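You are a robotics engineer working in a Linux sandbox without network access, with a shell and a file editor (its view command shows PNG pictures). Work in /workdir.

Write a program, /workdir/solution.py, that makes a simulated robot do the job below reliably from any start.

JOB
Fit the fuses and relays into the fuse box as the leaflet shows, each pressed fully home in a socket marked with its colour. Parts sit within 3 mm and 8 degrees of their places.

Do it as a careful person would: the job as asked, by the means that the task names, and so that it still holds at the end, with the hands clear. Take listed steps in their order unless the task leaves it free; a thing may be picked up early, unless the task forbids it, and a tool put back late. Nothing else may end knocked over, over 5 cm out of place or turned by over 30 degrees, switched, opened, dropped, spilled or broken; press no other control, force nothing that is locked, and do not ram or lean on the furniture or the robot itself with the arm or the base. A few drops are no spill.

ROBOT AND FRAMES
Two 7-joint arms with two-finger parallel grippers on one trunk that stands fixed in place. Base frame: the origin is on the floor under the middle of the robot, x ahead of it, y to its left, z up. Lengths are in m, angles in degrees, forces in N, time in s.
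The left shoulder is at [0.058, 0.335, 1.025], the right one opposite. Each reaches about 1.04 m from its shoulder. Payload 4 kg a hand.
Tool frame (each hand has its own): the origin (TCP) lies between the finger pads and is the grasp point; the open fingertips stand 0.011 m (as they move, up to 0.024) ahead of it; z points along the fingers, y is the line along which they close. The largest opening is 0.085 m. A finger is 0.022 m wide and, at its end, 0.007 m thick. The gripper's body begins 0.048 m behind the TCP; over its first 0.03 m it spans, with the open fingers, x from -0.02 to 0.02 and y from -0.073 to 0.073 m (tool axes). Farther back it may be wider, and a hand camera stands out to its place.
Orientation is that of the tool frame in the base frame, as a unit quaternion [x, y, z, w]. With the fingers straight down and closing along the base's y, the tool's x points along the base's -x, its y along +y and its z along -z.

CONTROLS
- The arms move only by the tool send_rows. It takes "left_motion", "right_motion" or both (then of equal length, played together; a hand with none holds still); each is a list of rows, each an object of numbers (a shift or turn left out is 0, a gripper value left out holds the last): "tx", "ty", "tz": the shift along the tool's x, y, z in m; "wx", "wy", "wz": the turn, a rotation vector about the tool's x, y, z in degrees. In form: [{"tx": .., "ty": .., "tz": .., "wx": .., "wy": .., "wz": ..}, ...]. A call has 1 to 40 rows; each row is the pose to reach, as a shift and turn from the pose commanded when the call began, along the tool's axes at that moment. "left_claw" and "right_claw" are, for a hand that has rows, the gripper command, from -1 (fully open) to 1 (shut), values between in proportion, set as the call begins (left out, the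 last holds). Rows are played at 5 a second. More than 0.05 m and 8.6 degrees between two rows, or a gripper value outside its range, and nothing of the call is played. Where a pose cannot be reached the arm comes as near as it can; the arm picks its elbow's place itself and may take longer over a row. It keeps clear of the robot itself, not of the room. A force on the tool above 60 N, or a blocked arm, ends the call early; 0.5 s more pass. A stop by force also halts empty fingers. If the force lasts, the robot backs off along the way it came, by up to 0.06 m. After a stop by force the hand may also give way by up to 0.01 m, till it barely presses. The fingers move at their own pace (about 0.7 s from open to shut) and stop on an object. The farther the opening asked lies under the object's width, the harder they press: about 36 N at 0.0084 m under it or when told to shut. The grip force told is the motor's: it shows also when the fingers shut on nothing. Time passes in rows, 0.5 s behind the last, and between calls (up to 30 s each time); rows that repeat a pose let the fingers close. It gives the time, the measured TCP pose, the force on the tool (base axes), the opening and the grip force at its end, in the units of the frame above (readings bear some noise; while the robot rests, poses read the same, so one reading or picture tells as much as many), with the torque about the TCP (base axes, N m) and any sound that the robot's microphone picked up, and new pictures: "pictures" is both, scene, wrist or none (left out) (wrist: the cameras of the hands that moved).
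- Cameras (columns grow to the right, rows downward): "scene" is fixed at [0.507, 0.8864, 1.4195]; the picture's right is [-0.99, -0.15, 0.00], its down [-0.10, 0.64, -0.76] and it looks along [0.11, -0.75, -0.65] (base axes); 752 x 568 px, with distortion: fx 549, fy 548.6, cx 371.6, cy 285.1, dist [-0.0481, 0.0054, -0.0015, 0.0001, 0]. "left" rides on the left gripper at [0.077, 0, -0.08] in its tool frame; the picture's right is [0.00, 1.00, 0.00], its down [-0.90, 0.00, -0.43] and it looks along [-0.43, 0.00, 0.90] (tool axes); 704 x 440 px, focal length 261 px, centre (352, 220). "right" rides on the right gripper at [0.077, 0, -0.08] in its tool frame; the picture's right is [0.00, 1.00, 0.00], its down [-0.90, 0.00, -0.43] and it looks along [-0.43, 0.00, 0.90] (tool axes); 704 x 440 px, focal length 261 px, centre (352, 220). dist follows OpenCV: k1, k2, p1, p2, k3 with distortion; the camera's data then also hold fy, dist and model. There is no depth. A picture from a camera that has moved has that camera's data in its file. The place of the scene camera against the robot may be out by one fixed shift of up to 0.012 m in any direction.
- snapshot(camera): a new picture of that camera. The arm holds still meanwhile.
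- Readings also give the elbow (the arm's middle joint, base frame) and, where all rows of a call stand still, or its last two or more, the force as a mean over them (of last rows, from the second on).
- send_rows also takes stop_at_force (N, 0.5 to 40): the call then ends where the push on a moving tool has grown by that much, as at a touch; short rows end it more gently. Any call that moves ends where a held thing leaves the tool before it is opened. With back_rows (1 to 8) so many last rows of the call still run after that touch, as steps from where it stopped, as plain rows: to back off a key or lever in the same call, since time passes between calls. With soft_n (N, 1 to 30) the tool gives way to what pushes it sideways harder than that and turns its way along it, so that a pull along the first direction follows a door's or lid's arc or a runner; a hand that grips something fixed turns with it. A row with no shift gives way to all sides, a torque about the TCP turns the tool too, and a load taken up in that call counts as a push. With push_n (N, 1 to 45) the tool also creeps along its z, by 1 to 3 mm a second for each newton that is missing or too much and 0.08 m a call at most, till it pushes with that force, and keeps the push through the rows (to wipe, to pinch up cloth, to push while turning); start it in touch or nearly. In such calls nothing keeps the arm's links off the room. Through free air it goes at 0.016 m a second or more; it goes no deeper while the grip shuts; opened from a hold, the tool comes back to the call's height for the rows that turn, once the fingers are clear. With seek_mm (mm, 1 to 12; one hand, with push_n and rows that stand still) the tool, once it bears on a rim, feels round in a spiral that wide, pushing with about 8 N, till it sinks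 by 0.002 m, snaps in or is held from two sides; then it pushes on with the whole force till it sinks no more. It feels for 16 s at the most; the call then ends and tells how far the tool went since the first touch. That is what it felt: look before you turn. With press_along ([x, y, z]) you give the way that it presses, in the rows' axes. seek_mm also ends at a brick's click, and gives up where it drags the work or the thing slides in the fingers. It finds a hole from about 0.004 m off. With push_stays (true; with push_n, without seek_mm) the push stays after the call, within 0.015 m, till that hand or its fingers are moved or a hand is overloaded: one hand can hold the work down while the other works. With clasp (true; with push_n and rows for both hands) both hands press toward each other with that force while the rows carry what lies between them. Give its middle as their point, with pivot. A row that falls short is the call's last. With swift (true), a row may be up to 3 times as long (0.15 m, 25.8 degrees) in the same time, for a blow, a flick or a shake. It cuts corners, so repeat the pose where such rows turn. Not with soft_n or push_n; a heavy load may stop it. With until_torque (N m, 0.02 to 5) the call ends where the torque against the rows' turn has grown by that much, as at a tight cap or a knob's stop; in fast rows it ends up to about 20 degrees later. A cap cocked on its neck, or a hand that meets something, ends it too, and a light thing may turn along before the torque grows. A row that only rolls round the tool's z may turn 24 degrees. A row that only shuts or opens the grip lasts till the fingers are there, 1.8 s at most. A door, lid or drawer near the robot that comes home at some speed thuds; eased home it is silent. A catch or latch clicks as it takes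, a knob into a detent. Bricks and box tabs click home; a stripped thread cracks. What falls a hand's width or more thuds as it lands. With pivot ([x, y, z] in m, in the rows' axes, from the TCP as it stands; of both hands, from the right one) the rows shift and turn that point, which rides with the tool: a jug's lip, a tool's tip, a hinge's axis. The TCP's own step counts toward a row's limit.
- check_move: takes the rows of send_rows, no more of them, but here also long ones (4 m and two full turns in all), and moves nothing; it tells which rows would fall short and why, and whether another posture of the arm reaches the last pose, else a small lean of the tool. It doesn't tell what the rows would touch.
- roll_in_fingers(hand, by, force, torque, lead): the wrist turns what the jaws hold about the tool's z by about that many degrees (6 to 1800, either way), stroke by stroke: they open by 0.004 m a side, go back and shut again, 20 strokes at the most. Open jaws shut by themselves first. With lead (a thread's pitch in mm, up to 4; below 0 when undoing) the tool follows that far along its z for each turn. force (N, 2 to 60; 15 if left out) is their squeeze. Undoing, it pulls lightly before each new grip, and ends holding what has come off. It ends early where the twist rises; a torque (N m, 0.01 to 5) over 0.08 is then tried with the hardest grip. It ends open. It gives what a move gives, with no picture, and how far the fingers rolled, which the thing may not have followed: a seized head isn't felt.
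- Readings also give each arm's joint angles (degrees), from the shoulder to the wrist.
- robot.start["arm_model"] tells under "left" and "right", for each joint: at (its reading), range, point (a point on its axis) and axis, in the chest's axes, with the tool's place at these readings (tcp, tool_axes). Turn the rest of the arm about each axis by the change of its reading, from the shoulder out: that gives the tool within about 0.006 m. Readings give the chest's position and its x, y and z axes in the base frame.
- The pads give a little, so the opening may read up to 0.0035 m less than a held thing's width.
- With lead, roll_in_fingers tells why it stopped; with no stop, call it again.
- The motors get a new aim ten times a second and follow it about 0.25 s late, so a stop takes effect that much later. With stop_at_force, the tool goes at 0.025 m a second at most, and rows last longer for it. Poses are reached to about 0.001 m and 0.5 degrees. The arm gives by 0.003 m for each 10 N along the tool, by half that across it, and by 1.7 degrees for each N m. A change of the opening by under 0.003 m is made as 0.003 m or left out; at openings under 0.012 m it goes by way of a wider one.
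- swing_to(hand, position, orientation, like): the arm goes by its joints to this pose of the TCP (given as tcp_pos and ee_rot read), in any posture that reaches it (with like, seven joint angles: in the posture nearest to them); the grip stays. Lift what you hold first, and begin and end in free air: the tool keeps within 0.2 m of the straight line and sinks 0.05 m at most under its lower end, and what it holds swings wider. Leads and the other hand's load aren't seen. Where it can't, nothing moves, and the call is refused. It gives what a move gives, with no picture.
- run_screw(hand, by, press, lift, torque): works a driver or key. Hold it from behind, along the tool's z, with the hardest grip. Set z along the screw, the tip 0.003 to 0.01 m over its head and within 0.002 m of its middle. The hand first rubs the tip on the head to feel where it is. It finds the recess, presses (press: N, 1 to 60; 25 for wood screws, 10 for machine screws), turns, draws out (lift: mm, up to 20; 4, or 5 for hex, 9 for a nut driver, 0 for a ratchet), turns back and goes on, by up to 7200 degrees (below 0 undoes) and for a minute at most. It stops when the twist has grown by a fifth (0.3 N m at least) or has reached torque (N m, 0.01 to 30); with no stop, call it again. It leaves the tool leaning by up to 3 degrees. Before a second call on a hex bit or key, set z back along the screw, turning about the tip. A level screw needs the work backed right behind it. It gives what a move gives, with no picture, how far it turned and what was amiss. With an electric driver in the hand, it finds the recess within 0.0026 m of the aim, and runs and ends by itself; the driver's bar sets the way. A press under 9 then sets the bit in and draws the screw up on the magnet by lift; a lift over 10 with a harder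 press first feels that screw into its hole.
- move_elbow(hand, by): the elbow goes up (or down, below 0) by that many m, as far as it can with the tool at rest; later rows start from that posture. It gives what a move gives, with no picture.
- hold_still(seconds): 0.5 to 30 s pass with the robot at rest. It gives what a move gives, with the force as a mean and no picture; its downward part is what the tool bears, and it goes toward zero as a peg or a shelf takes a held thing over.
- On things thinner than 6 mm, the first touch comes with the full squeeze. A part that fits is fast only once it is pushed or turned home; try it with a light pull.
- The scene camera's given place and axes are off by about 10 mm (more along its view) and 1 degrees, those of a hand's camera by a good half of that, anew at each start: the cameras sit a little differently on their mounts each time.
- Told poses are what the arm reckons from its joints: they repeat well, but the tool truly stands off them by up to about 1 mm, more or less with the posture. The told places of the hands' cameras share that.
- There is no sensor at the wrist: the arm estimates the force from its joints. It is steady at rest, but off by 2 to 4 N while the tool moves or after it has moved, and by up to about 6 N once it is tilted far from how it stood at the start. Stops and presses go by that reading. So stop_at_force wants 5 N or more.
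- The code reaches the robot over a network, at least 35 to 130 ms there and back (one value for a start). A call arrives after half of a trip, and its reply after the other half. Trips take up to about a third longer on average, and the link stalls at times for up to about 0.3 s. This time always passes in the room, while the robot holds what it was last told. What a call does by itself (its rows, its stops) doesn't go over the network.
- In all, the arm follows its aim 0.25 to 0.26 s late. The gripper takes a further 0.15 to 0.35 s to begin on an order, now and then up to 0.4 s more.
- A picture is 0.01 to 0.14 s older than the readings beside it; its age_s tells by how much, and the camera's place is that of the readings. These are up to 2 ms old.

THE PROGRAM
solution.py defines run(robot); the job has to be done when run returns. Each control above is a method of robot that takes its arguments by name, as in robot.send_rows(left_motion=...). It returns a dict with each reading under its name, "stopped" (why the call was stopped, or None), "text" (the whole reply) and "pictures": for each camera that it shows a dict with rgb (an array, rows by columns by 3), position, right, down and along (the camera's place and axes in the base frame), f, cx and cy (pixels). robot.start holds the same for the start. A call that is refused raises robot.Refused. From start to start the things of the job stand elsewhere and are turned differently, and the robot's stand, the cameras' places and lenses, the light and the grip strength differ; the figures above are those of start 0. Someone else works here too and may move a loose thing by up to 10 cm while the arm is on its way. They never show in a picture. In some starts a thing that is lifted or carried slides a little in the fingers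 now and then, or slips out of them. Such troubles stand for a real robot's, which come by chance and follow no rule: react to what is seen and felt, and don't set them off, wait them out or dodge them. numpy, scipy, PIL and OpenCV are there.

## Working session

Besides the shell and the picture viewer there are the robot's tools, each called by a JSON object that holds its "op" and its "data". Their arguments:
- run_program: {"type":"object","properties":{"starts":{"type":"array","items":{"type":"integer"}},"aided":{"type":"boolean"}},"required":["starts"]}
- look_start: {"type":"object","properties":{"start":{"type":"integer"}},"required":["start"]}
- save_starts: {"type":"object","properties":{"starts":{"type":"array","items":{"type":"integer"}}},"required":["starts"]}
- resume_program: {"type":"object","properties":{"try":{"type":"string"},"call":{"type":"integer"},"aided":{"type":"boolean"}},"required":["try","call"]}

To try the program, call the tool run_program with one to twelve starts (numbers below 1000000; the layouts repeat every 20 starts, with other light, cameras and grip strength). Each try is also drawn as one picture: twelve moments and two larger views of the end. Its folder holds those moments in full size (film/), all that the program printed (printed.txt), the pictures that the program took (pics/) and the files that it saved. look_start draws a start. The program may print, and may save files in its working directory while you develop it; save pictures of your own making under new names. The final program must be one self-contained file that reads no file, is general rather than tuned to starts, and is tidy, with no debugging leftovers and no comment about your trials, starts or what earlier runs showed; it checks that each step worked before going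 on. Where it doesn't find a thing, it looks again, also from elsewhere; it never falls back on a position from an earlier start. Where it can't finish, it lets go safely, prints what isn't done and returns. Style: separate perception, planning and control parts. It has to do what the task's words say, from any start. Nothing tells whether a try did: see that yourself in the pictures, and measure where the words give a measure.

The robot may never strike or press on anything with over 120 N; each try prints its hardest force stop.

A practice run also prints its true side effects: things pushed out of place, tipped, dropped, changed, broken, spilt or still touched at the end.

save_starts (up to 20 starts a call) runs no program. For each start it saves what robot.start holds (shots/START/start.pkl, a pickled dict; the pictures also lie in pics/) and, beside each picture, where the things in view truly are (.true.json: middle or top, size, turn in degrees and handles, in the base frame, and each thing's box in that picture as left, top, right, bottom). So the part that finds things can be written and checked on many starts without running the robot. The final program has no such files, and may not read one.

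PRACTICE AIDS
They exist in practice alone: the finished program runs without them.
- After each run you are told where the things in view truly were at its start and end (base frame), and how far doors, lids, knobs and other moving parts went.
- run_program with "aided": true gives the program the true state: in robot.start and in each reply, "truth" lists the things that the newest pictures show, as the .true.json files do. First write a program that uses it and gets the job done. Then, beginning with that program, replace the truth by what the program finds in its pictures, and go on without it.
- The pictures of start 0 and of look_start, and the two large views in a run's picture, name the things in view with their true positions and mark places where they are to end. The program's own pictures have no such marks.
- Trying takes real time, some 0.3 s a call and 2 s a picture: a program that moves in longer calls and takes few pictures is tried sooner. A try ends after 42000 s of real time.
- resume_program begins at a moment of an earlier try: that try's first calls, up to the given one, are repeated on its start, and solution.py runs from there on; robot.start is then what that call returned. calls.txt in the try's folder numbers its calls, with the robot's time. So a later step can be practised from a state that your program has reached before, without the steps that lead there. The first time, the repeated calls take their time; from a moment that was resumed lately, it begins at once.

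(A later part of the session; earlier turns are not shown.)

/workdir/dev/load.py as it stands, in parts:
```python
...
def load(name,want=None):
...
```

```bash
cd /workdir && cat dev/src/e_plan.py && cat dev/src/g_job.py && cat dev/debug.py && cat dev/build.py && cat dev/pl.py dev/plall.sh
```

```text
@lru_cache(maxsize=16)
def grip_clouds(width, opening):
    """Points on the pads' corners, the pads, the links and the hand's body, as it shuts from opening to width."""
    (shut, links), (spread, wide_links) = finger_solids(width), finger_solids(opening)
    return (np.vstack([block.corners for block in shut + spread]), skin(shut[::2] + spread, 3 * MM),
            skin(links + wide_links, 4 * MM), skin(HAND_BODY, 8 * MM))


class Room:
    """The space that the terrain leaves for a hand that opens by spread and may sink a little into the ground."""

    def __init__(self, terrain, margin, spread, sink):
        self.near, self.wide = terrain.widened(margin), terrain.widened(margin + 5 * MM)
        self.spread, self.sink = spread, sink

    def takes_pads(self, tools, width):
        fits = np.ones(len(tools), bool)
        for cloud in grip_clouds(width, width + self.spread)[:2]:
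            fits[fits] = self.near.clearance(tools[fits], cloud) > -self.sink
        return fits

    def takes_hand(self, tools, width):
        links, body = grip_clouds(width, width + self.spread)[2:]
        return (self.near.clearance(tools, links) > 2 * MM) & (self.wide.clearance(tools, body) > 4 * MM)


class Grips:
    """The sound ways to hold a kind of part, as tool poses in the part's frame.

    With skew 0 the pads lie on the part's sides, as they must to push it home. With another skew
    they close at that angle and pinch whatever sticks out farthest. The merit grows with the share
    that they cover. The overhang is how far they stand out beyond the face on which the part would
    be laid. Grips of one group come from the same direction.
    """

    def __init__(self, kind, skew):
        self.kind, self.skew, thickness = kind, skew, kind.half[2]
        first, closing, second = about(UP, skew).T
        surface = skin([kind.body, *kind.blades], thickness / 3.5)
        along = surface @ closing
        faces = surface[along > along.max() - 0.5 * MM], surface[along < along.min() + 0.5 * MM]
        self.width, middle = np.ptp(along), closing * (along.max() + along.min()) / 2
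        enough = 0.75 if skew else 0.25 if kind is SMALL else 0.4
        steps = np.arange(-24 * MM, 24 * MM, max(0.9 * MM, thickness / 5))
        asides, depths = (grid.ravel() for grid in np.meshgrid(steps, steps))
        rows = []
        for angle, side in itertools.product(np.radians(range(30, 151, 12) if skew else range(0, 181, 6)), (1, -1)):
            ahead = np.cos(angle) * first + np.sin(angle) * second
            across = np.cross(side * closing, ahead)
            covers = [np.clip(np.minimum(11 * MM - np.abs(face @ across - asides[:, None]),
                                         depths[:, None] - face @ ahead) / (1.5 * MM), 0, 1) for face in faces]
            share = np.minimum(covers[0].mean(1), covers[1].mean(1)) / enough
            lopsided = np.abs(covers[0] @ faces[0][:, 2]) / (covers[0].sum(1) + 1e-9) / thickness
            off_centre = np.abs(asides - np.mean([face.mean(0) for face in faces], 0) @ across) * bool(skew)
            keep = (share > 0.55) & (depths < (surface @ ahead).max() + 4 * MM)
            tips = middle + asides[keep, None] * across + depths[keep, None] * ahead
            tools = pose(np.column_stack([across, side * closing, ahead]), tips - fingertip_z(self.width) * ahead)
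            merits = np.minimum(share, 0.8 + 0.2 * share) - 0.5 * lopsided - 30 * off_centre
            rows.append((tools, merits[keep], tips[:, 2] + 11 * MM * abs(across[2]) - thickness, [len(rows)] * len(tips)))
        self.tools, self.merits, self.overhangs, self.groups = (np.concatenate(each) for each in zip(*rows))
        self.for_pushing = self.tools[:, 0, 2] > np.cos(np.radians(50))
        self.for_laying = (self.tools[:, 2, 2] > 0.48) & (self.overhangs < 2.5 * MM)

    def at(self, frames, room, among):
        """Of the grips among, those whose pads have room on a part at one of the frames, with that frame and the tool pose."""
        among = np.flatnonzero(among)
        frame, grip = np.nonzero(frames[:, 2, :3] @ self.tools[among, :3, 2].T < -np.sin(np.radians(26)))
        tools = frames[frame] @ self.tools[among[grip]]
        fits = np.flatnonzero(np.abs(tools[:, 2, 1]) < 0.6)
        fits = fits[room.takes_pads(tools[fits], self.width)]
        return among[grip[fits]], frame[fits], tools[fits]

    def best_at(self, frames, room, among):
        """For each frame and direction the best grip for which the whole hand has room, and its tool pose."""
        grip, frame, tools = self.at(frames, room, among)
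        order = np.argsort(-self.merits[grip])
        best = order[np.unique(self.groups[grip][order] * len(frames) + frame[order], return_index=True)[1]]
        best = best[room.takes_hand(tools[best], self.width)]
        return grip[best], tools[best]


@lru_cache(maxsize=None)
def grips_of(kind, skew=0):
    return Grips(kind, skew)


@dataclass
class Plan:
    """Where the tool takes hold of a part and where it lets go. The fingers come with the given opening."""
    arm: "Arm"
    part: Part
    pick: np.ndarray
    put: np.ndarray
    grip: np.ndarray
    width: float
    opening: float
    merit: float


RELEASE = 5 * MM
STROKE = 25 * MM


def lean(tools):
    """How far tools point away from straight down, in degrees."""
    return np.degrees(np.arccos(np.clip(-tools[..., 2, 2], -1, 1)))


def ranked(plans):
    return sorted((plan for plan in plans if np.isfinite(plan.merit)), key=lambda plan: -plan.merit)


def seatings(socket, terrain, among):
    """The best of the grips among with which a part can be pushed home in the socket, and their tool poses."""
    grips = grips_of(socket.kind)
    room = Room(terrain, 2 * MM, RELEASE, -0.4 * MM)
    return grips.best_at(socket.seat @ socket.kind.symmetries, room, among & grips.for_pushing)


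def plan_fits(part, socket, terrain, arms):
    """The ways to take the part from where it lies straight into the socket, the best first."""
    grips, room, plans = grips_of(part.kind), Room(terrain, 2 * MM, 8 * MM, 0.6 * MM), []
    for frame in part.frame @ part.kind.symmetries:
        free = grips.at(frame[None], room, grips.for_pushing)[0]
        grip, puts = seatings(socket, terrain, np.isin(np.arange(len(grips.tools)), free))
        fits = room.takes_hand(frame @ grips.tools[grip], grips.width)
        grip, picks, puts = grip[fits], frame @ grips.tools[grip[fits]], puts[fits]
        for arm in arms:
            strain = arm.chain.strains(picks) + arm.chain.strains(puts)
            merits = grips.merits[grip] - 0.3 * strain - 0.008 * np.abs(lean(puts) - 30)
            plans += [Plan(arm, part, *poses, grips.width, grips.width + room.spread, merit)
                      for *poses, merit in zip(picks, puts, grips.tools[grip], merits)]
    return ranked(plans)


def free_spots(kind, terrain):
    """Poses of a part lying flat on open, level ground."""
    places = np.array(list(itertools.product(np.arange(-0.125, 0.15, 0.015), np.arange(-0.5, 0.501, 0.02), [0.0])))
    places[:, 2] = ground_z(places)
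    around = terrain.widened(kind.half[1] + 0.018).under(places)
    places = places[(around < places[:, 2] + MM) & (places[:, 2] < 0)] + kind.half[2] * UP
    return pose(about(UP, np.arange(0, 360, 30.0)) @ about([1, 0, 0], 180), places[:, None]).reshape(-1, 4, 4)


def handy_spots(part, socket, terrain, arms):
    """Free spots with their merits: high where an arm could take the part on to its socket."""
    grips, spots = grips_of(part.kind), free_spots(part.kind, terrain)
    merits = -2 - 3 * np.linalg.norm(spots[:, :2, 3] - [-0.05, 0.2 * np.sign(socket.place[1] + 0.02)], axis=1)
    grip, puts = seatings(socket, terrain, grips.for_laying & (grips.overhangs < 0.5 * MM) & (grips.tools[:, 2, 0] < 0))
    coarse, cloud = terrain.widened(0.014), hand_cloud(round(grips.width / MM) + 8)
    for arm in arms:
        strain = arm.chain.strains(puts) + 0.02 * np.abs(lean(puts) - 32)
        if np.isfinite(strain).any():
            picks = spots @ grips.tools[grip[strain.argmin()]]
            some = np.flatnonzero(arm.chain.within_reach(picks))
            some = some[coarse.clearance(picks[some], cloud[cloud[:, 2] < -0.01]) > 6 * MM]
            some = some[::len(some) // 250 + 1]
            merits[some] = np.maximum(merits[some], -0.5 * (strain.min() + arm.chain.strains(picks[some])))
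    off_tray, behind_box = spots[:, 2, 3] - part.kind.half[2] < FLOOR_Z - MM, BEHIND_BOX.holds(spots[:, :3, 3])
    return spots, merits - 0.5 * off_tray - 9 * behind_box - 1.5 * np.linalg.norm(spots[:, :3, 3] - part.place, axis=1)


def best_laying(arm, tools, merits, width, room):
    """Of the tool poses at the spots, the best for which there is room and reach, with its merit."""
    some = np.flatnonzero(arm.chain.within_reach(tools))
    some = some[np.argsort(-merits[some])[:40]]
    some = some[room.takes_pads(tools[some], width)]
    some = some[room.takes_hand(tools[some], width)][:12]
    worth = merits[some] - 0.3 * arm.chain.strains(tools[some])
    return (tools[some[worth.argmax()]], worth.max()) if len(some) else (None, -np.inf)


def plan_moves(part, socket, terrain, arms):
    """The ways to lay the part down again where it is easier to take, the best first."""
    spots, spot_merits = handy_spots(part, socket, terrain, arms)
    spot_room = Room(terrain, 4 * MM, 8 * MM, 0.0)
    roomy, tight = Room(terrain, 2 * MM, 8 * MM, 0.6 * MM), Room(terrain, 1 * MM, 4 * MM, 0.6 * MM)
    for room, skews in itertools.product((roomy, tight), ([0], range(15, 180, 15))):
        takes = []
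        for grips in (grips_of(part.kind, skew) for skew in skews):
            grip, picks = grips.best_at(part.frame @ part.kind.symmetries, room, grips.for_laying)
            for arm in arms:
                merits = grips.merits[grip] - 0.3 * arm.chain.strains(picks) - 0.003 * lean(picks)
                takes += [(merit, arm, grips, i, pick) for merit, i, pick in zip(merits, grip, picks) if np.isfinite(merit)]
        takes, plans = sorted(takes, key=lambda take: -take[0]), []
        for merit, arm, grips, i, pick in takes[::len(takes) // 20 + 1]:
            tools = shifted(spots @ grips.tools[i], (max(grips.overhangs[i], 0) + 0.4 * MM) * UP)
            put, worth = best_laying(arm, tools, spot_merits, grips.width, spot_room)
            plans.append(Plan(arm, part, pick, put, grips.tools[i], grips.width, grips.width + room.spread, merit + worth))
        if ranked(plans):
            return ranked(plans)
    return []


def plan_drags(part, terrain, arms):
    """The ways to draw a part into the open with the slanted end of the shut fingers laid over its far edge."""
    body = apply(part.frame, skin([part.kind.body], MM))
    top, foot = body[body[:, 2] > body[:, 2].max() - MM], part.place + 0.8 * (body - part.place)
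    slant, overlap, shares = 25.0, 2 * MM, np.linspace(0, 1, 6)
    rings = (about(UP, np.arange(0, 360, 15.0))[:, :, 0] * np.linspace(1.3, 2.5, 4)[:, None, None]).reshape(-1, 3)
    rooms, plans = [Room(terrain, margin, 0.0, 0.0) for margin in (0.0, MM, 2 * MM)], []
    for heading, offset in itertools.product(range(0, 360, 15), np.linspace(-0.8, 0.8, 7) * part.kind.half[1]):
        way, aside, _ = about(UP, heading).T
        under = top[np.abs((top - part.place) @ aside - offset) < 6 * MM] - part.place
        path = shares[:, None] * STROKE * way
        if not len(under) or terrain.clearance(pose(place=path[1:]), foot).min() < -MM:
            continue
        edge = part.place + ((under @ way).min() - overlap) * way + offset * aside
        edge[2] = top[:, 2].max() - overlap * np.tan(np.radians(slant))
        axes = tool_axes(heading, slant)
        tools = pose(axes, edge - axes @ [-11 * MM, 0, fingertip_z(0)] + path)
        leeway = sum(room.takes_pads(tools[:3], 0.0).all() for room in rooms)
        if leeway and rooms[0].takes_hand(tools, 0.0).all():
            around = part.place + path[-1] + rings * part.kind.half[1]
            merit = 3 * np.mean(terrain.under(around) < body[:, 2].min() + MM) + 0.3 * leeway - 30 * abs(offset)
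            plans.append((merit, tools[0], tools[-1]))
    plans = sorted(plans, key=lambda plan: -plan[0])[:30]
    return ranked(Plan(arm, part, pick, put, inverse(part.frame) @ pick, 0.0, 0.0, merit - 0.3 * strain)
                  for arm in arms
                  for (merit, pick, put), strain in zip(plans, arm.chain.strains(np.array([plan[1] for plan in plans]))))


# ======================================================================================
# Control: the job
# ======================================================================================

class Job:
    def __init__(self, robot):
        first_guess = pose(place=[-0.68, 0.0, -0.78])
        self.arms = [Arm(robot, hand, first_guess) for hand in HANDS]
        self.arms[0].other, self.arms[1].other = self.arms[::-1]
        self.sockets = leaflet_sockets()
        self.bare = Terrain()
        self.parts = []

    @property
    def terrain(self):
        return self.bare.with_parts(self.parts)

    @property
    def standing(self):
        """What stands on the box and may hide its labels."""
        return box_blocks(self.sockets)

    def find_box(self, arm):
        """Looks along the table until the box is found, and takes its frame for both arms."""
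        for y in (0.0, 0.25, -0.25, 0.1, -0.1):
            arm.travel(looking_at(np.array([-0.04, y, 0]), tool_axes(0, 25), 0.3), self.terrain, opening=FULL_OPENING)
            view = arm.look()
            box, score = search_box(view, np.arange(-0.05, 0.051, 0.0125), np.arange(-30, 31, 3))
            view.camera = inverse(box) @ view.camera
            found = fit_to_labels(view, self.standing, trust=0.01)
            dbg("find_box", box=box, score=score, found=found is not None)
            if found:
                for each in self.arms:
                    each.chain.base = inverse(box) @ each.chain.base
                return
        raise Hitch("the fuse box was not found")

    def calibrate(self, arm):
        """Views the labels from several sides to learn where the arm's camera really sits."""
        sights = []
        for heading, tilt, distance in ((0, 25, 0.19), (20, 25, 0.17), (0, 42, 0.19), (-40, 8, 0.17), (-70, 25, 0.19),
                                        (-70, 52, 0.19)):
            goal = looking_at(np.array([-0.02, 0.0, 0]), tool_axes(heading * arm.side, tilt), distance)
            if not arm.can_reach(goal):
                continue
            arm.travel(goal, self.terrain, opening=FULL_OPENING)
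            view = arm.look()
            box, score = search_box(view, np.arange(-0.03, 0.031, 0.0075), (-2, 0, 2))
            view.camera = inverse(box) @ view.camera
            edges = fit_to_labels(view, self.standing, trust=0.01)
            dbg("calib", box=box, score=score, n_edges=edges and len(edges.points), hand=arm.hand)
            if edges:
                sights.append((arm.told, edges))
        if len(sights) < 4:
            raise Hitch("the labels were not seen well enough")
        arm.mount, arm.chain.base, miss = calibrate(sights, arm.opening)
        arm.mask_margin = 3
        dbg("calibrated", hand=arm.hand, mount=arm.mount, base=arm.chain.base, miss=miss)

    def survey(self, arm):
        views = []
        for x, y in ((0.09, 0.06), (-0.14, 0.04), (-0.14, 0.19), (0.06, 0.22), (0.06, 0.37), (-0.14, 0.35), (-0.14, 0.51), (0.04, 0.51)):
            goal = looking_at(np.array([x, y * arm.side, FLOOR_Z]), tool_axes(0, 25), 0.235)
            if not arm.can_reach(goal):
                continue
            arm.travel(goal, self.terrain, opening=0.004)
            views.append(arm.look())
            dbg("survey", hand=arm.hand, camera=views[-1].camera)
        return views

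    def do(self):
        self.find_box(self.arms[0])
        for arm in self.arms:
            self.calibrate(arm)
            self.survey(arm)


def run(robot):
    Job(robot).do()


# ---- development wrapper
import pickle as _pk, time as _tm, traceback as _tb
_LOG = []
_N = [0]
def dbg(tag, **kw): _LOG.append(dict(tag=tag, n=_N[0], **kw))
class _Spy:
    def __init__(s, robot):
        s._r = robot; s.start = robot.start; s.Refused = robot.Refused; s._keep('start', {}, robot.start)
    def _keep(s, name, kw, r):
        c = {k: v for k, v in r.items() if k != 'pictures'}
        c['pictures'] = {k: {a: (b if a != 'rgb' else None) for a, b in p.items()} for k, p in r.get('pictures', {}).items()}
        _LOG.append(dict(call=name, n=_N[0], args=kw, reply=c, cpu=_tm.process_time(), wall=_tm.time()))
    def __getattr__(s, name):
        def f(**kw):
            _N[0] += 1
            r = getattr(s._r, name)(**kw); s._keep(name, kw, r); return r
        return f
_run = run
def run(robot):
    try: _run(_Spy(robot))
    except Exception: print(_tb.format_exc())
    finally:
        _pk.dump(_LOG, open('log.pkl', 'wb'))
        print('calls', _N[0], 'cpu %.0f' % _tm.process_time(), 'wall %.0f' % (_tm.time() - _LOG[0]['wall']), 'began', _tm.ctime(_LOG[0]['wall']))
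import sys,glob
files=sorted(glob.glob('/workdir/dev/src/*.py'))
src=''.join(open(f).read() for f in files)
open('/workdir/dev/sol.py','w').write(src)
for extra in sys.argv[1:]: src+=open('/workdir/dev/%s.py'%extra).read()
open('/workdir/solution.py','w').write(src)
print(len(src.splitlines()),'lines')
import sys; sys.path.insert(0,'/workdir/dev')
from load import *
KN={k.name:k for k in KINDS}
def setup(s):
    c=pickle.load(open(f'/workdir/dev/cache/{s}.pkl','rb')); job,_=load(c['name'],want=[])
    job.parts=[Part(KN[k],f,q,p,col) for k,f,q,p,col in c['parts']]
    for p in job.parts:
        q=levelled(p.kind,p.frame[None])[0]; d,a=gap_between(q,p.frame)
        if d<0.0025 and a<6: p.frame=q
    return job
def desc(t): return 'h%4.0f t%2.0f %s'%(np.degrees(np.arctan2(t[1,2],t[0,2])),lean(t),'up' if t[2,0]>0 else 'dn')
if __name__=='__main__':
  for s in map(int,sys.argv[1:]):
    job=setup(s); out=[]; t0=time.time()
    socks=sorted(job.sockets,key=lambda k:(k.step,-k.place[1] if k.kind is LARGE else k.place[1]))
    T=lambda p: job.bare.with_parts([q for q in job.parts if q is not p])
    def move(c,k):
        plans=ranked([x for p in c for x in plan_moves(p,k,T(p),job.arms)[:1]]); tag='move'
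        if not plans: plans=ranked([x for p in c for x in plan_drags(p,T(p),job.arms)[:1]]); tag='DRAG'
        if not plans: out.append(f'STUCK {k} {[p.place*1e3 for p in c]}'); return False
        x=plans[0]; out.append(f'  {tag} {x.arm.hand[0].upper()} {x.merit:.2f} w{x.width*1e3:.1f}+{(x.opening-x.width)*1e3:.0f} {x.part.place*1e3}[{desc(x.pick)}>{desc(x.put)}]'); x.part.frame=levelled(k.kind,(x.put@inverse(x.grip))[None])[0]; out[-1]+=str(x.part.place*1e3)
        return True
    for p in job.parts:
        if BEHIND_BOX.holds(p.place): move([p],[k for k in socks if k.kind is p.kind and k.colour==p.colour][0])
    for k in socks:
        c=[p for p in job.parts if p.kind is k.kind and p.colour==k.colour]
        if not c: out.append('MISSING'); continue
        for hop in range(4):
            plans=ranked([x for p in c for x in plan_fits(p,k,T(p),job.arms)[:1]])
            if plans:
                x=plans[0]; out.append(f'{k.kind.name[0]}{x.arm.hand[0].upper()} {x.merit:.2f} [{desc(x.pick)}>{desc(x.put)}]'+(' HOPS %d'%hop if hop>1 else '')); job.parts.remove(x.part); break
            if not move(c,k): job.parts.remove(c[0]); break
        else: out.append('LOOP')
        k.filled=True; job.bare.add([k.part_block])
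    print('start',s,'time %.0f'%(time.time()-t0)); print('\n'.join(out))
cd /workdir
(OMP_NUM_THREADS=1 python3 dev/pl.py 0 1 2 3 4 5 6 7 8 9 > /tmp/a.txt 2>&1 & OMP_NUM_THREADS=1 python3 dev/pl.py 10 11 12 13 14 15 16 17 18 19 > /tmp/b.txt 2>&1; wait); cat /tmp/a.txt /tmp/b.txt > /tmp/c.txt; grep -E "start|STUCK|LOOP|MISSING|DRAG|HOPS|Error|line" /tmp/c.txt; echo moves $(grep -c move /tmp/c.txt) tight $(grep -c "+4 " /tmp/c.txt) pinch $(grep move /tmp/c.txt | grep -cvE "w19.0|w28.2|w27.8"); grep -E "^[rlf][LR]" /tmp/c.txt | sed -E 's/ -?[0-9.]+ \[.*>/ /' | sort | uniq -c
```

```bash
cd /workdir && cat dev/load.py dev/show.py && ls dev dev/cache runs && cat dev/exp1.py | head -120
```

```text
import sys,pickle,glob,json,time; sys.path.insert(0,'/workdir/dev')
from sol import *
import sol
sol.dbg=lambda *a,**k:None
np.set_printoptions(suppress=True,linewidth=180,precision=1)
def getlog(name):
    d=glob.glob('/workdir/runs/'+name)[0]; L=pickle.load(open(d+'/log.pkl','rb'))
    files=[f for f in sorted(glob.glob(d+'/pics/*.png'),key=lambda f:int(f.split('/')[-1].split('_')[0])) if not f.split('/')[-1].startswith('000')]
    for l,f in zip([l for l in L if l.get('call')=='snapshot'],files): l['file']=f
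    return d,L
class Fake:
    def __init__(s,start): s.start=start
    def snapshot(s,camera):
        p=dict(s.l['reply']['pictures'][camera]); p['rgb']=cv2.imread(s.l['file'])[...,::-1].copy(); return {'pictures':{camera:p}}
def load(name,want=None):
    d,L=getlog(name); fake=Fake(L[0]['reply']); job=Job(fake); arms={a.hand:a for a in job.arms}
    for l in L:
        if l.get('tag')=='calibrated': a=arms[l['hand']]; a.mount=l['mount']; a.chain.base=l['base']; a.mask_margin=3
    V=[]
    for i,l in enumerate(L):
        if l.get('tag')=='base':
            for h,b in l['bases'].items(): arms[h].chain.base=b
        if l.get('call') in('send_rows','swing_to','hold_still'):
            for a in arms.values():
                if a.hand+'_motion' in l['args'] or l['args'].get('hand')==a.hand: a.reading=l['reply']
        if l.get('call')=='snapshot' and 'file' in l and (want is None or l['n'] in want):
            fake.l=l; a=arms[l['args']['camera']]; v=a.look(); v.tag=L[i+1].get('tag') if i+1<len(L) else None; v.hand=a.hand; v.n=l['n']; v.tool=a.pose; v.opening=a.opening; V.append(v)
    return job,V
NAMES={'ten amp fuse':(SMALL,'red'),'fifteen amp fuse':(SMALL,'blue'),'five amp fuse':(SMALL,'tan'),'twenty amp fuse':(SMALL,'yellow'),'thirty amp fuse':(SMALL,'green'),'large forty amp fuse':(LARGE,'orange'),'large sixty amp fuse':(LARGE,'blue'),'large fifty amp fuse':(LARGE,'red'),'horn relay':(RELAY,'grey'),'fan relay':(RELAY,'green'),'fog relay':(RELAY,'yellow'),'pump relay':(RELAY,'purple')}
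def truth(start,base):
    T={}
    for cam in('scene','left','right'):
        for t in json.load(open(f'/workdir/shots/{start%20}/pics/000_{cam}.true.json'))['things']:
            if t['name'] in NAMES: T[(t['name'],tuple(np.round(t['centre'],2)))]=t
    return [dict(kind=NAMES[t['name']][0],colour=NAMES[t['name']][1],c=apply(base,np.array([t['centre']]))[0],yaw=t['yaw'],tilt=t.get('tilt',0)) for t in T.values()]
def crop(v,p,r=0.03,size=200):
    u=v.project(p); d=(p-v.camera[:3,3])@v.camera[:3,2]; k=size/(2*r/d*v.focal)
    M=np.array([[k,0,size/2-k*u[0]],[0,k,size/2-k*u[1]]])
    return cv2.warpAffine(v.rgb,M,(size,size),flags=cv2.INTER_CUBIC),M
def draw(im,M,v,kind,frame,col=(255,0,255)):
    for b in (kind.body,)+kind.blades:
        u=v.project(apply(frame,b.corners))@M[:,:2].T+M[:,2]
        if b is kind.body:
            for i in range(8):
                for k in(1,2,4):
                    if i&k==0: cv2.line(im,tuple(np.int32(u[i]*16)),tuple(np.int32(u[i|k]*16)),col,1,cv2.LINE_AA,4)
        else: cv2.polylines(im,[cv2.convexHull(np.int32(u*16))],True,(0,255,255),1,cv2.LINE_AA,4)
def sheet(ims,cols,out='/tmp/m.png'):
    ims=list(ims)
    while len(ims)%cols: ims.append(np.zeros_like(ims[0]))
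    cv2.imwrite(out,np.vstack([np.hstack(ims[i:i+cols]) for i in range(0,len(ims),cols)])[...,::-1])
def label(im,t): cv2.putText(im,t,(2,12),0,0.42,(0,0,0),3); cv2.putText(im,t,(2,12),0,0.42,(255,255,0),1); return im
import sys,pickle,numpy as np,glob
np.set_printoptions(suppress=True,linewidth=200,precision=1)
d=glob.glob('/workdir/runs/'+sys.argv[1])[0]
a=int(sys.argv[2]) if len(sys.argv)>2 else 0; b=int(sys.argv[3]) if len(sys.argv)>3 else 1e9
def short(v):
    if isinstance(v,np.ndarray) and v.shape==(4,4): return 'T'+str(v[:3,3]*1e3)
    if isinstance(v,float): return round(v,4)
    return str(v)[:160]
for l in pickle.load(open(d+'/log.pkl','rb')):
    if not a<=l['n']<=b: continue
    if 'call' not in l: print('   #',l['tag'],{k:short(v) for k,v in l.items() if k not in('tag','n')}); continue
    r=l['reply']; A=l['args']; h='left' if 'left_motion' in A or A.get('hand')=='left' else 'right'
    if l['call']=='check_move': print(l['n'],'check',h,len(A[h+'_motion']),r['text'][:200])
    elif l['call']=='snapshot': print(l['n'],'snap',A['camera'])
    else: print(l['n'],l['call'][:5],h[0],len(A.get(h+'_motion',[])),'t',r['clock'],np.array(r[h+'_tcp_pos'])*1e3,'F',np.array(r[h+'_wrist_force']),'w %.1f'%(r[h+'_opening']*1e3),'q',np.round(r[h+'_joint angles']).astype(int),{k:(round(v,2) if isinstance(v,float) else v) for k,v in A.items() if 'motion' not in k},r['stopped'] or '',r.get('heard',''))
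dev:
ba.py
ba0.pkl
base.py
build.py
cache
cache.py
cam.py
debug.py
dump.py
ev.py
exp1.py
g0.py
kin.py
load.py
mont.py
pl.py
plall.sh
show.py
sol.py
src
stats.py

dev/cache:
0.pkl
1.pkl
10.pkl
11.pkl
12.pkl
13.pkl
14.pkl
15.pkl
16.pkl
17.pkl
18.pkl
19.pkl
2.pkl
3.pkl
4.pkl
5.pkl
6.pkl
7.pkl
8.pkl
9.pkl

runs:
002_start0
003_start0
004_start0
005_start0
007_start1
007_start3
008_start1
008_start10
008_start12
008_start16
008_start18
008_start19
008_start3
008_start5
008_start6
008_start7
009_start0
009_start11
009_start13
009_start14
009_start15
009_start17
009_start2
009_start4
009_start8
009_start9
010_start0
011_start0

def _do(self):
    self.find_box(self.arms[0]); views=[]
    L,R=self.arms
    self.calibrate(L); views+=self.survey(L)
    self.parts=find_parts(views,self.sockets,Block.mm((-215,200),(0,600),(0,1)),20)
    def tip(p,rot,w=0.0): return pose(rot,np.array(p)-rot[:,2]*fingertip_z(w))
    def near(x,y): return min(self.parts,key=lambda p:np.linalg.norm(p.place[:2]-np.array([x,y])*MM))
    def line(arm,goal,step=0.01,**k): return arm.send(straight_path(arm.pose,goal,step),**k)
    def now(): return apply(L.pose,np.array([[0,0,fingertip_z(0)]]))[0]*1e3
    def side(name,p,way,far,heading=0):
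        rot=tool_axes(heading,0); p=np.array(p)*MM; way=np.array(way)
        L.travel(tip(p+0.025*UP,rot),self.terrain,opening=0); line(L,tip(p,rot)); line(L,tip(p,rot)); f0=L.force
        line(L,tip(p+way*far*MM,rot),0.003); a=now(); f=L.force-f0
        line(L,shifted(L.pose,-way*0.008)); print(name,a.round(1),'aim',(p*1e3+way*far).round(1),f.round(1))
    def top(name,p,heading=0):
        rot=tool_axes(heading,0); p=np.array(p)*MM
        L.travel(tip(p+0.02*UP,rot),self.terrain,opening=0); line(L,tip(p+0.006*UP,rot)); line(L,tip(p-0.003*UP,rot),0.003); print(name,now().round(1),L.force.round(1)); line(L,shifted(L.pose,0.02*UP))
    top('floor',(-120,250,-39)); top('front rim',(-156,250,-32)); top('table',(-100,460,-44)); top('side rim',(-100,417,-32)); top('rail',(-84,250,-31))
    top('plate',(0,140,-34)); top('box',(20,110,0),90)
    side('front rim in (+11)',(-133,250,-37.5),(-1,0,0),14)
    side('front rim in high (+11)',(-133,250,-34),(-1,0,0),14)
    side('front rim out (-11)',(-177,250,-41),(1,0,0),11)
    side('side rim in (-11)',(-110,393,-37.5),(0,1,0),15,90)
    side('side rim in (-7.5)',(-110,396,-37.5),(0,1,0),15,0)
    side('side rim out (+11)',(-110,438,-41),(0,-1,0),11,90)
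    side('rail front (-11)',(-108,250,-37),(1,0,0),10)
    side('rail back (+11)',(-60,250,-37),(-1,0,0),10)
    side('rail end (+11)',(-24,382,-37),(0,-1,0),10,90)
    side('plate side (+11)',(0,157,-37.5),(0,-1,0),10,90)
    side('housing side (+11)',(0,135,-20),(0,-1,0),10,90)
    def report(arm,p,name):
        vs=[]
        for dx,dy in((-0.03,0.03),(-0.03,-0.03)):
            arm.travel(looking_at(np.r_[p.place[:2]+[dx,dy],FLOOR_Z],tool_axes(0,25),0.18),self.terrain,opening=0.004); vs.append(arm.look())
        F=find_parts(vs,self.sockets,Block((p.place[0]-0.04,p.place[1]-0.04,0),(p.place[0]+0.04,p.place[1]+0.04,0)),4)
        yaw=lambda q:round(np.degrees(np.arctan2(q.frame[1,0],q.frame[0,0])))
        q=min([f for f in F if f.kind is p.kind],key=lambda f:abs(f.paint-p.paint))
        print(name,(p.place*1e3).round(1),yaw(p),'->',((q.place-p.place)*1e3).round(1),yaw(q),round(q.quality,2)); p.frame=q.frame
    def drag(arm,p,depth,by):
        rot=tool_axes(0,0); top=p.place+p.kind.half[2]*UP
        arm.travel(tip(top+0.02*UP,rot),self.terrain,opening=0); line(arm,tip(top+0.003*UP,rot))
        line(arm,tip(top-depth*MM*UP,rot),0.003); f=arm.force; a=arm.pose
        line(arm,shifted(a,np.array(by)*MM),0.003); print('drag F',f.round(1),arm.force.round(1),((arm.pose-a)[:3,3]*1e3).round(1))
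        line(arm,shifted(arm.pose,0.04*UP)); report(arm,p,'drag %s %s'%(depth,by))
    drag(L,near(-130,44),1.5,(0,15,0))
    drag(L,near(-130,50),6,(0,15,0))
    drag(L,near(-54,308),4,(0,15,0))
Job.do=_do
```

```bash
cd /workdir && ls runs/005_start0 runs/005_start0/pics | head -60; cat runs/005_start0/printed.txt | head -80; cat runs/005_start0/calls.txt | cut -c1-200 | head -80
```

```text
runs/005_start0:
calls.txt
film
film.png
log.pkl
pics
printed.txt
solution.py

runs/005_start0/pics:
000_left.json
000_left.png
000_right.json
000_right.png
000_scene.json
000_scene.png
034_left.json
034_left.png
039_left.json
039_left.png
045_right.json
045_right.png
055_right.json
055_right.png
056_left.json
056_left.png
059_right.json
059_right.png
071_right.json
071_right.png
082_right.json
082_right.png
086_right.json
086_right.png
093_left.json
093_left.png
101_left.json
101_left.png
102_right.json
102_right.png
106_left.json
106_left.png
116_left.json
116_left.png
{'stopped': None, 'text': 'left hand would fall short: row 9 (row 9: joint 7 at its end (1 is at the shoulder); short by 0.003 m and 0.0 degrees; another posture of the arm reaches the last pose)', 'left hand would fall short': 'row 9 (row 9: joint 7 at its end (1 is at the shoulder); short by 0.003 m and 0.0 degrees; another posture of the arm reaches the last pose)', 'pictures': {}}
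above t 23.6 err [-0.1  0.4  0.5] z 0.8108 F [0.8, 0.6, -0.1] open 0.0 27.8 [] 
depth 0 t 25.3 err [-0.2  0.6  0.3] z 0.8086 F [0.5, 0.8, 0.7] open 0.0 27.9 [] 
depth 2 t 26.9 err [-0.2  0.5  2.3] z 0.8086 F [-0.7, 1.1, 3.6] open 0.0 25.7 [] 
depth 4 t 28.6 err [-0.1  0.5  4.3] z 0.8086 F [-2.2, 2.5, 6.6] open 0.0 26.3 [] 
depth 8 t 30.4 err [-0.1  0.5  8.3] z 0.8086 F [-4.0, 2.1, 11.6] open 0.0 25.4 [] 
depth 12 t 32.3 err [-0.1  0.5 12.3] z 0.8086 F [-6.2, 2.8, 16.9] open 0.0 26.4 [] 
depth 16 t 34.2 err [-0.1  0.5 16.3] z 0.8086 F [-8.6, 3.4, 22.3] open 0.0 26.0 [] 
depth 20 t 36.0 err [-0.1  0.5 20.3] z 0.8086 F [-10.7, 4.0, 27.7] open 0.0 26.0 [] 
depth 12 t 38.3 err [ 0.   0.5 12.3] z 0.8086 F [-6.2, 2.8, 17.0] open 0.0 25.9 [] 
depth 4 t 40.6 err [0.  0.5 4.3] z 0.8086 F [-1.7, 1.4, 6.2] open 0.0 25.9 [] 
depth 0 t 42.4 err [0.  0.5 0.3] z 0.8086 F [0.5, 0.9, 0.7] open 0.0 28.6 [] 
depth -4 t 44.3 err [0.1 0.1 0.2] z 0.8125 F [0.7, 1.0, 0.7] open 0.0 27.8 [] 
up t 45.5 err [ 0.3 -0.1  0.4] z 0.8887 F [-0.3, 1.2, -0.3] open 0.0 28.3 [] 
{'stopped': None, 'text': 'every row is in reach', 'every row is in reach': '', 'pictures': {}}
down t 62.1 err [ 0.1  0.4 -0.3] z 0.7658 F [1.0, 1.1, 0.3] open 0.0309 0.1 [] 
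shut t 64.5 err [ 0.1  0.4 -0.3] z 0.7658 F [1.0, 1.2, 0.2] open 0.019 36.3 [] 
lift t 66.1 err [-0.3  0.4  0.2] z 0.8663 F [2.1, -0.2, 0.3] open 0.019 35.9 [] 
over t 69.8 err [-0.2 -0.7 -0.2] z 0.8889 F [0.4, 1.2, -0.8] open 0.019 35.6 [] 
hover t 71.1 err [-0.1  0.3 -0.3] z 0.8288 F [-1.2, 0.2, -1.3] open 0.019 35.6 [] 
{'stopped': None, 'text': 'every row is in reach', 'every row is in reach': '', 'pictures': {}}
near t 82.0 err [-0.1 -0.3 -0.2] z 0.8199 F [0.3, 0.4, -0.8] open 0.019 36.1 [] 
rim z 0.8191466636930612
push 5 t 84.6 err [ 0.4 -0.5 -3.3] z 0.8168 F [-1.6, 0.2, 5.0] open 0.019 35.2 [] 
push 10 t 87.3 err [ 0.6 -0.3 -3.8] z 0.8163 F [-3.2, 1.2, 9.9] open 0.019 35.4 [] 
push 15 t 90.0 err [ 0.9 -0.2 -5.5] z 0.8146 F [-3.0, 2.4, 14.4] open 0.019 36.2 [] 
push 20 t 92.6 err [ 1.5 -0.5 -9.1] z 0.811 F [-4.6, 2.4, 20.9] open 0.019 35.2 ['heard: snap'] 
push 30 t 95.3 err [ 1.4 -0.5 -9.4] z 0.8107 F [-6.9, 4.1, 30.2] open 0.019 36.2 [] 
open t 98.7 err [ 1.4 -0.5 -9.4] z 0.8107 F [0.3, 0.2, -0.1] open 0.0269 0.0 [] 
resync t 99.8 err [ -1.3   0.1 -20.8] z 0.8199 F [0.3, 0.6, -1.7] open 0.0269 0.0 [] 
above t 102.4 err [-0.6  0.3  0.7] z 0.8349 F [-1.1, 1.1, -0.7] open 0.0 29.0 [] 
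seat z 0.8282075311636294
press 5 t 105.1 err [-0.1 -0.3 -6.4] z 0.8278 F [-0.6, 1.0, 4.7] open 0.0 25.3 [] 
press 15 t 107.8 err [-0.1 -0.5 -6.6] z 0.8276 F [-4.9, 3.5, 14.6] open 0.0 25.9 [] 
press 30 t 110.4 err [-0.1 -0.6 -6.9] z 0.8273 F [-10.7, 6.9, 28.8] open 0.0 25.8 [] 
press 45 t 113.2 err [-0.2 -0.5 -7.4] z 0.8268 F [-14.4, 9.3, 44.3] open 0.0 26.1 [] 
resync t 114.2 err [  0.3  -0.9 -29. ] z 0.8278 F [-0.3, 3.8, 5.6] open 0.0 25.9 [] 
down t 134.0 err [0.9 0.2 4.7] z 0.7725 F [0.2, 0.2, 8.7] open 0.0405 0.8 [] 
shut t 136.3 err [ 0.4 -1.3  3. ] z 0.7708 F [0.0, 0.0, 5.9] open 0.0279 35.8 [] 
lift t 137.9 err [-0.2  0.2 -0.3] z 0.8675 F [-0.5, 0.3, -1.5] open 0.0279 35.6 [] 
over t 141.5 err [ 0.4 -0.  -0.2] z 0.9031 F [-1.5, -0.6, 0.4] open 0.0279 36.1 [] 
hover t 142.8 err [ 0.2 -0.1  0.1] z 0.8434 F [-1.2, -1.6, 0.2] open 0.0279 35.7 [] 
near t 156.2 err [ 0.  -0.  -0.5] z 0.8338 F [-1.3, -1.9, 1.7] open 0.0279 35.4 [] 
rim z 0.8332632616396515
push 5 t 158.8 err [ 0.9 -0.9 -4.3] z 0.83 F [-0.2, -3.9, 4.4] open 0.0279 36.2 [] 
push 10 t 161.5 err [ 1.  -1.2 -8.3] z 0.826 F [-2.4, -4.9, 9.7] open 0.0279 36.0 [] 
push 15 t 164.1 err [ 1.2 -1.5 -9.2] z 0.8251 F [-4.2, -6.0, 14.8] open 0.0279 36.3 [] 
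push 20 t 166.8 err [  1.5  -1.7 -10.4] z 0.8239 F [-6.3, -7.0, 19.4] open 0.0279 35.7 [] 
push 30 t 169.4 err [  1.3  -1.6 -15. ] z 0.8193 F [-10.5, -10.4, 29.2] open 0.0279 35.6 ['heard: snap'] 
open t 172.7 err [  1.3  -1.8 -15. ] z 0.8193 F [-1.4, -2.1, 0.0] open 0.036 0.1 [] 
resync t 173.7 err [ -1.5   2.2 -22.5] z 0.8268 F [-1.3, -1.9, 0.8] open 0.036 0.0 [] 
above t 176.5 err [-0.2 -0.2 -0. ] z 0.8489 F [-1.3, -0.7, 0.6] open 0.0 28.6 [] 
seat z 0.8429075311636294
press 5 t 179.2 err [ 0.5  0.2 -5.6] z 0.8433 F [-1.8, -0.8, 4.6] open 0.0 26.0 [] 
press 15 t 181.9 err [ 0.5  0.3 -5.8] z 0.8431 F [-3.9, -2.2, 14.0] open 0.0 25.9 [] 
press 30 t 184.5 err [ 0.4  0.7 -6. ] z 0.8429 F [-12.0, -7.5, 29.4] open 0.0 25.7 [] 
press 45 t 187.2 err [ 0.3  0.6 -6.2] z 0.8427 F [-18.3, -11.0, 44.3] open 0.0 26.4 [] 
resync t 188.3 err [  0.4   0.5 -29.5] z 0.8432 F [-0.7, -2.4, 7.4] open 0.0 25.9 [] 
1 2.4 s send_rows
2 2.5 s check_move
3 3.4 s send_rows
4 18.7 s swing_to
5 20.2 s send_rows
6 22.6 s send_rows
7 23.6 s send_rows
8 25.3 s send_rows
9 26.9 s send_rows
10 28.6 s send_rows
11 30.4 s send_rows
12 32.3 s send_rows
13 34.2 s send_rows
14 36.0 s send_rows
15 38.3 s send_rows
16 40.6 s send_rows
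17 42.4 s send_rows
18 44.3 s send_rows
19 45.5 s send_rows
20 45.7 s check_move
21 46.8 s send_rows
22 56.5 s swing_to
23 58.1 s send_rows
24 60.4 s send_rows
25 62.1 s send_rows
26 64.5 s send_rows
27 64.7 s snapshot
28 66.1 s send_rows
29 69.8 s send_rows
30 71.1 s send_rows
31 71.2 s snapshot
32 71.4 s check_move
33 72.4 s send_rows
34 78.5 s swing_to
35 80.2 s send_rows
36 80.3 s snapshot
37 82.0 s send_rows
38 84.6 s send_rows
39 87.3 s send_rows
40 90.0 s send_rows
41 92.6 s send_rows
42 95.3 s send_rows
43 95.4 s snapshot
44 95.6 s snapshot
45 98.7 s send_rows
46 99.8 s send_rows
47 99.9 s snapshot
48 101.4 s send_rows
49 102.4 s send_rows
50 105.1 s send_rows
51 107.8 s send_rows
52 110.4 s send_rows
53 113.2 s send_rows
54 114.2 s send_rows
55 115.5 s send_rows
56 115.6 s snapshot
57 118.1 s send_rows
58 118.2 s check_move
59 119.3 s send_rows
60 128.0 s swing_to
61 129.7 s send_rows
62 132.3 s send_rows
63 134.0 s send_rows
64 136.3 s send_rows
65 136.4 s snapshot
66 137.9 s send_rows
67 141.5 s send_rows
68 142.8 s send_rows
69 142.9 s snapshot
70 143.1 s check_move
71 144.7 s send_rows
72 152.9 s swing_to
73 154.4 s send_rows
74 154.5 s snapshot
75 156.2 s send_rows
76 158.8 s send_rows
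77 161.5 s send_rows
78 164.1 s send_rows
79 166.8 s send_rows
80 169.4 s send_rows
```

```bash
cd /workdir && python3 dev/show.py 009_start2 | cut -c1-170 | head -70; python3 - <<'E'
import pickle
L=pickle.load(open('/workdir/runs/011_start0/log.pkl','rb'))
for l in L:
    if l.get('call')=='send_rows':
        print(l['reply'].keys()); print(l['reply']['text']); break
E
```

```text
0 start r 0 t 0.0 [ 440.7 -132.3 1043.5] F [0. 0. 0.] w 85.3 q [  2  21 -37  86  13  78 141] {}  
1 check left 25 every row is in reach
2 send_ l 21 t 5.0 [596.4  19.4 982.6] F [ 0.8 -0.3 -0.8] w 85.3 q [ 28  33 -15  78  28  54 -37] {'left_claw': -1.0}  
3 send_ l 4 t 6.3 [606.2   0.2 974.2] F [ 0.3 -0.6 -0.4] w 85.3 q [ 33  35  -9  77  28  52 -54] {'left_claw': -1.0}  
4 snap left
   # find_box {'box': 'T[  5.1  21.6 -12.5]', 'score': 0.6242, 'found': 'True'}
5 check left 5 every row is in reach
6 send_ l 5 t 9.1 [630.1  22.  852.9] F [ 0.6 -0.3 -0.2] w 85.3 q [ 32  44  -4  85  32  35 -59] {'left_claw': -1.0}  
7 snap left
   # calib {'box': 'T[0.6 1.8 0. ]', 'score': 0.514, 'n_edges': '221', 'hand': 'left'}
8 check right 22 every row is in reach
9 send_ r 22 t 14.4 [ 420.4 -500.4  980. ] F [-0.1  2.  -1.9] w 85.3 q [-38  10   2 112 -24  52  79] {}  
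10 check left 5 every row is in reach
11 send_ l 5 t 16.0 [632.8  10.  832.4] F [ 1.1 -0.2 -1.1] w 85.3 q [ 40  50   2  75  28  45 -77] {'left_claw': -1.0}  
12 snap left
   # calib {'box': 'T[-1.1  1.   0. ]', 'score': 0.5347, 'n_edges': '228', 'hand': 'left'}
13 check left 6 every row is in reach
14 send_ l 6 t 18.1 [607.8  20.8 838.8] F [ 0.7  1.2 -1.1] w 85.3 q [ 66  48  36 105  53   4 -99] {'left_claw': -1.0}  
15 snap left
   # calib {'box': 'T[5.9 0.3 0. ]', 'score': 0.5345, 'n_edges': '220', 'hand': 'left'}
16 check left 9 every row is in reach
17 send_ l 9 t 21.0 [654.1  31.2 839.3] F [ 0.3  0.5 -0.7] w 85.3 q [  8  61 -46  60  42  66  -9] {'left_claw': -1.0}  
18 snap left
   # calib {'box': 'T[-1.1  3.6  7.5]', 'score': 0.5029, 'n_edges': '219', 'hand': 'left'}
19 check left 7 every row is in reach
20 send_ l 7 t 23.3 [653.   54.5 853.1] F [ 3.  -0.8 -0.8] w 85.3 q [-12  62 -61  76  44  49  24] {'left_claw': -1.0}  
21 snap left
   # calib {'box': 'T[3.1 1.3 7.5]', 'score': 0.4788, 'n_edges': '244', 'hand': 'left'}
22 check left 6 every row is in reach
23 send_ l 6 t 25.4 [641.3  86.3 828.2] F [3.2 0.9 1.1] w 85.3 q [-34  78 -71  94  49  22  36] {'left_claw': -1.0}  
24 snap left
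   # calib {'box': 'T[ 4.8 -5.6  0. ]', 'score': 0.4819, 'n_edges': '233', 'hand': 'left'}
   # calibrated {'hand': 'left', 'mount': 'T[ 82.9   1.8 -89.2]', 'base': 'T[-687.9  -21.5 -782.4]', 'miss': 0.2674}
25 check left 13 every row is in reach
26 send_ l 13 t 29.1 [743.9  80.8 872.4] F [ 0.6 -0.5 -1.8] w 3.6 q [ 16  52 -17  65  34  45 -45] {'left_claw': 0.91}  
27 snap left
   # survey {'hand': 'left', 'camera': 'T[ 93.5  58.1 205.8]'}
28 check left 8 every row is in reach
29 send_ l 8 t 31.4 [513.7  62.4 873.7] F [ 1.3  1.1 -1.1] w 3.6 q [ 35  30  -6 108  42  29 -75] {'left_claw': 0.91}  
30 snap left
   # survey {'hand': 'left', 'camera': 'T[-136.7   39.   207.1]'}
31 check left 6 every row is in reach
32 send_ l 6 t 33.3 [513.7 211.3 873.5] F [ 0.9 -1.7 -0.6] w 3.6 q [ 16  23  -5 122  44  15 -61] {'left_claw': 0.91}  
33 snap left
   # survey {'hand': 'left', 'camera': 'T[-136.9  188.7  206.9]'}
34 check left 7 every row is in reach
35 send_ l 7 t 35.4 [713.6 241.5 872. ] F [ 0.6 -1.4 -1. ] w 3.6 q [ -2  44 -21  85  35  33 -36] {'left_claw': 0.91}  
36 snap left
   # survey {'hand': 'left', 'camera': 'T[ 63.2 218.9 205.3]'}
37 check left 6 every row is in reach
38 send_ l 6 t 37.4 [714.  390.7 874.5] F [ 2.3 -1.2 -0.9] w 3.6 q [-23  45 -29  85  33  32 -19] {'left_claw': 0.91}  
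39 snap left
   # survey {'hand': 'left', 'camera': 'T[ 63.6 367.8 207.7]'}
40 check left 7 every row is in reach
41 send_ l 7 t 39.5 [513.3 371.4 873.6] F [ 1.7  0.2 -0.6] w 3.6 q [-24  23 -22 125  35  10 -27] {'left_claw': 0.91}  
42 snap left
   # survey {'hand': 'left', 'camera': 'T[-137.3  348.3  206.9]'}
43 check left 6 every row is in reach
44 send_ l 6 t 41.4 [513.8 531.2 873.7] F [ 2.6 -1.8 -1.5] w 3.6 q [-62  34 -44 114  35  20  -2] {'left_claw': 0.91}  
45 snap left
   # survey {'hand': 'left', 'camera': 'T[-136.3  508.1  206.8]'}
46 check left 6 every row is in reach
47 send_ l 6 t 43.3 [694.7 530.4 874.3] F [ 1.  -0.1 -2.2] w 3.6 q [-42  49 -39  81  35  36  -4] {'left_claw': 0.91}  
48 snap left
   # survey {'hand': 'left', 'camera': 'T[ 44.6 507.1 207.4]'}
49 check right 15 every row is in reach
50 send_ r 15 t 47.2 [630.3  21.8 849.2] F [-0.9 -1.1 -1.1] w 85.3 q [ 50  48  21  79   0  35 -38] {'right_claw': -1.0}  
51 snap right
   # calib {'box': 'T[ 4.5 -9.1 15. ]', 'score': 0.5559, 'n_edges': '223', 'hand': 'right'}
52 check right 5 every row is in reach
dict_keys(['stopped', 'text', 'clock', 'left_tcp_pos', 'left_ee_rot', 'left_wrist_force', 'left_moment', 'left_opening', 'left_grasp_force', 'left_joint angles', 'left_elbow', 'right_tcp_pos', 'right_ee_rot', 'right_wrist_force', 'right_moment', 'right_opening', 'right_grasp_force', 'right_joint angles', 'right_elbow', "right joints allow a turn about the tool's z of", 'chest position', 'chest axes', 'pictures'])
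clock: 6.3
left_tcp_pos: [0.4782, 0.2561, 1.0682]
left_ee_rot: [0.0, 1.0, 0.001, -0.001]
left_wrist_force: [-0.3, 1.5, -0.1]
left_moment: [-0.18, -0.07, 0.1]
left_opening: 0.0853
left_grasp_force: 0.0
left_joint angles: [-22.2, 22.1, -47.6, 82.4, 16.3, 82.7, 154.7]
left_elbow: [0.2001, 0.3949, 1.4161]
right_tcp_pos: [0.4197, -0.5, 0.9795]
right_ee_rot: [0.961, 0.214, 0.17, -0.037]
right_wrist_force: [1.3, -0.3, 0.6]
right_moment: [-0.01, 0.0, -0.03]
right_opening: 0.0853
right_grasp_force: 0.0
right_joint angles: [-38.7, 10.1, 0.8, 112.4, -23.6, 50.9, 78.4]
right_elbow: [0.1141, -0.3799, 1.4392]
right joints allow a turn about the tool's z of: [260.0, -100.0]
chest position: [-0.0003, -0.0001, 1.0247]
chest axes: [[1.0, 0.0, 0.0], [0.0, 1.0, 0.0], [0.0, 0.0, 1.0]]
```

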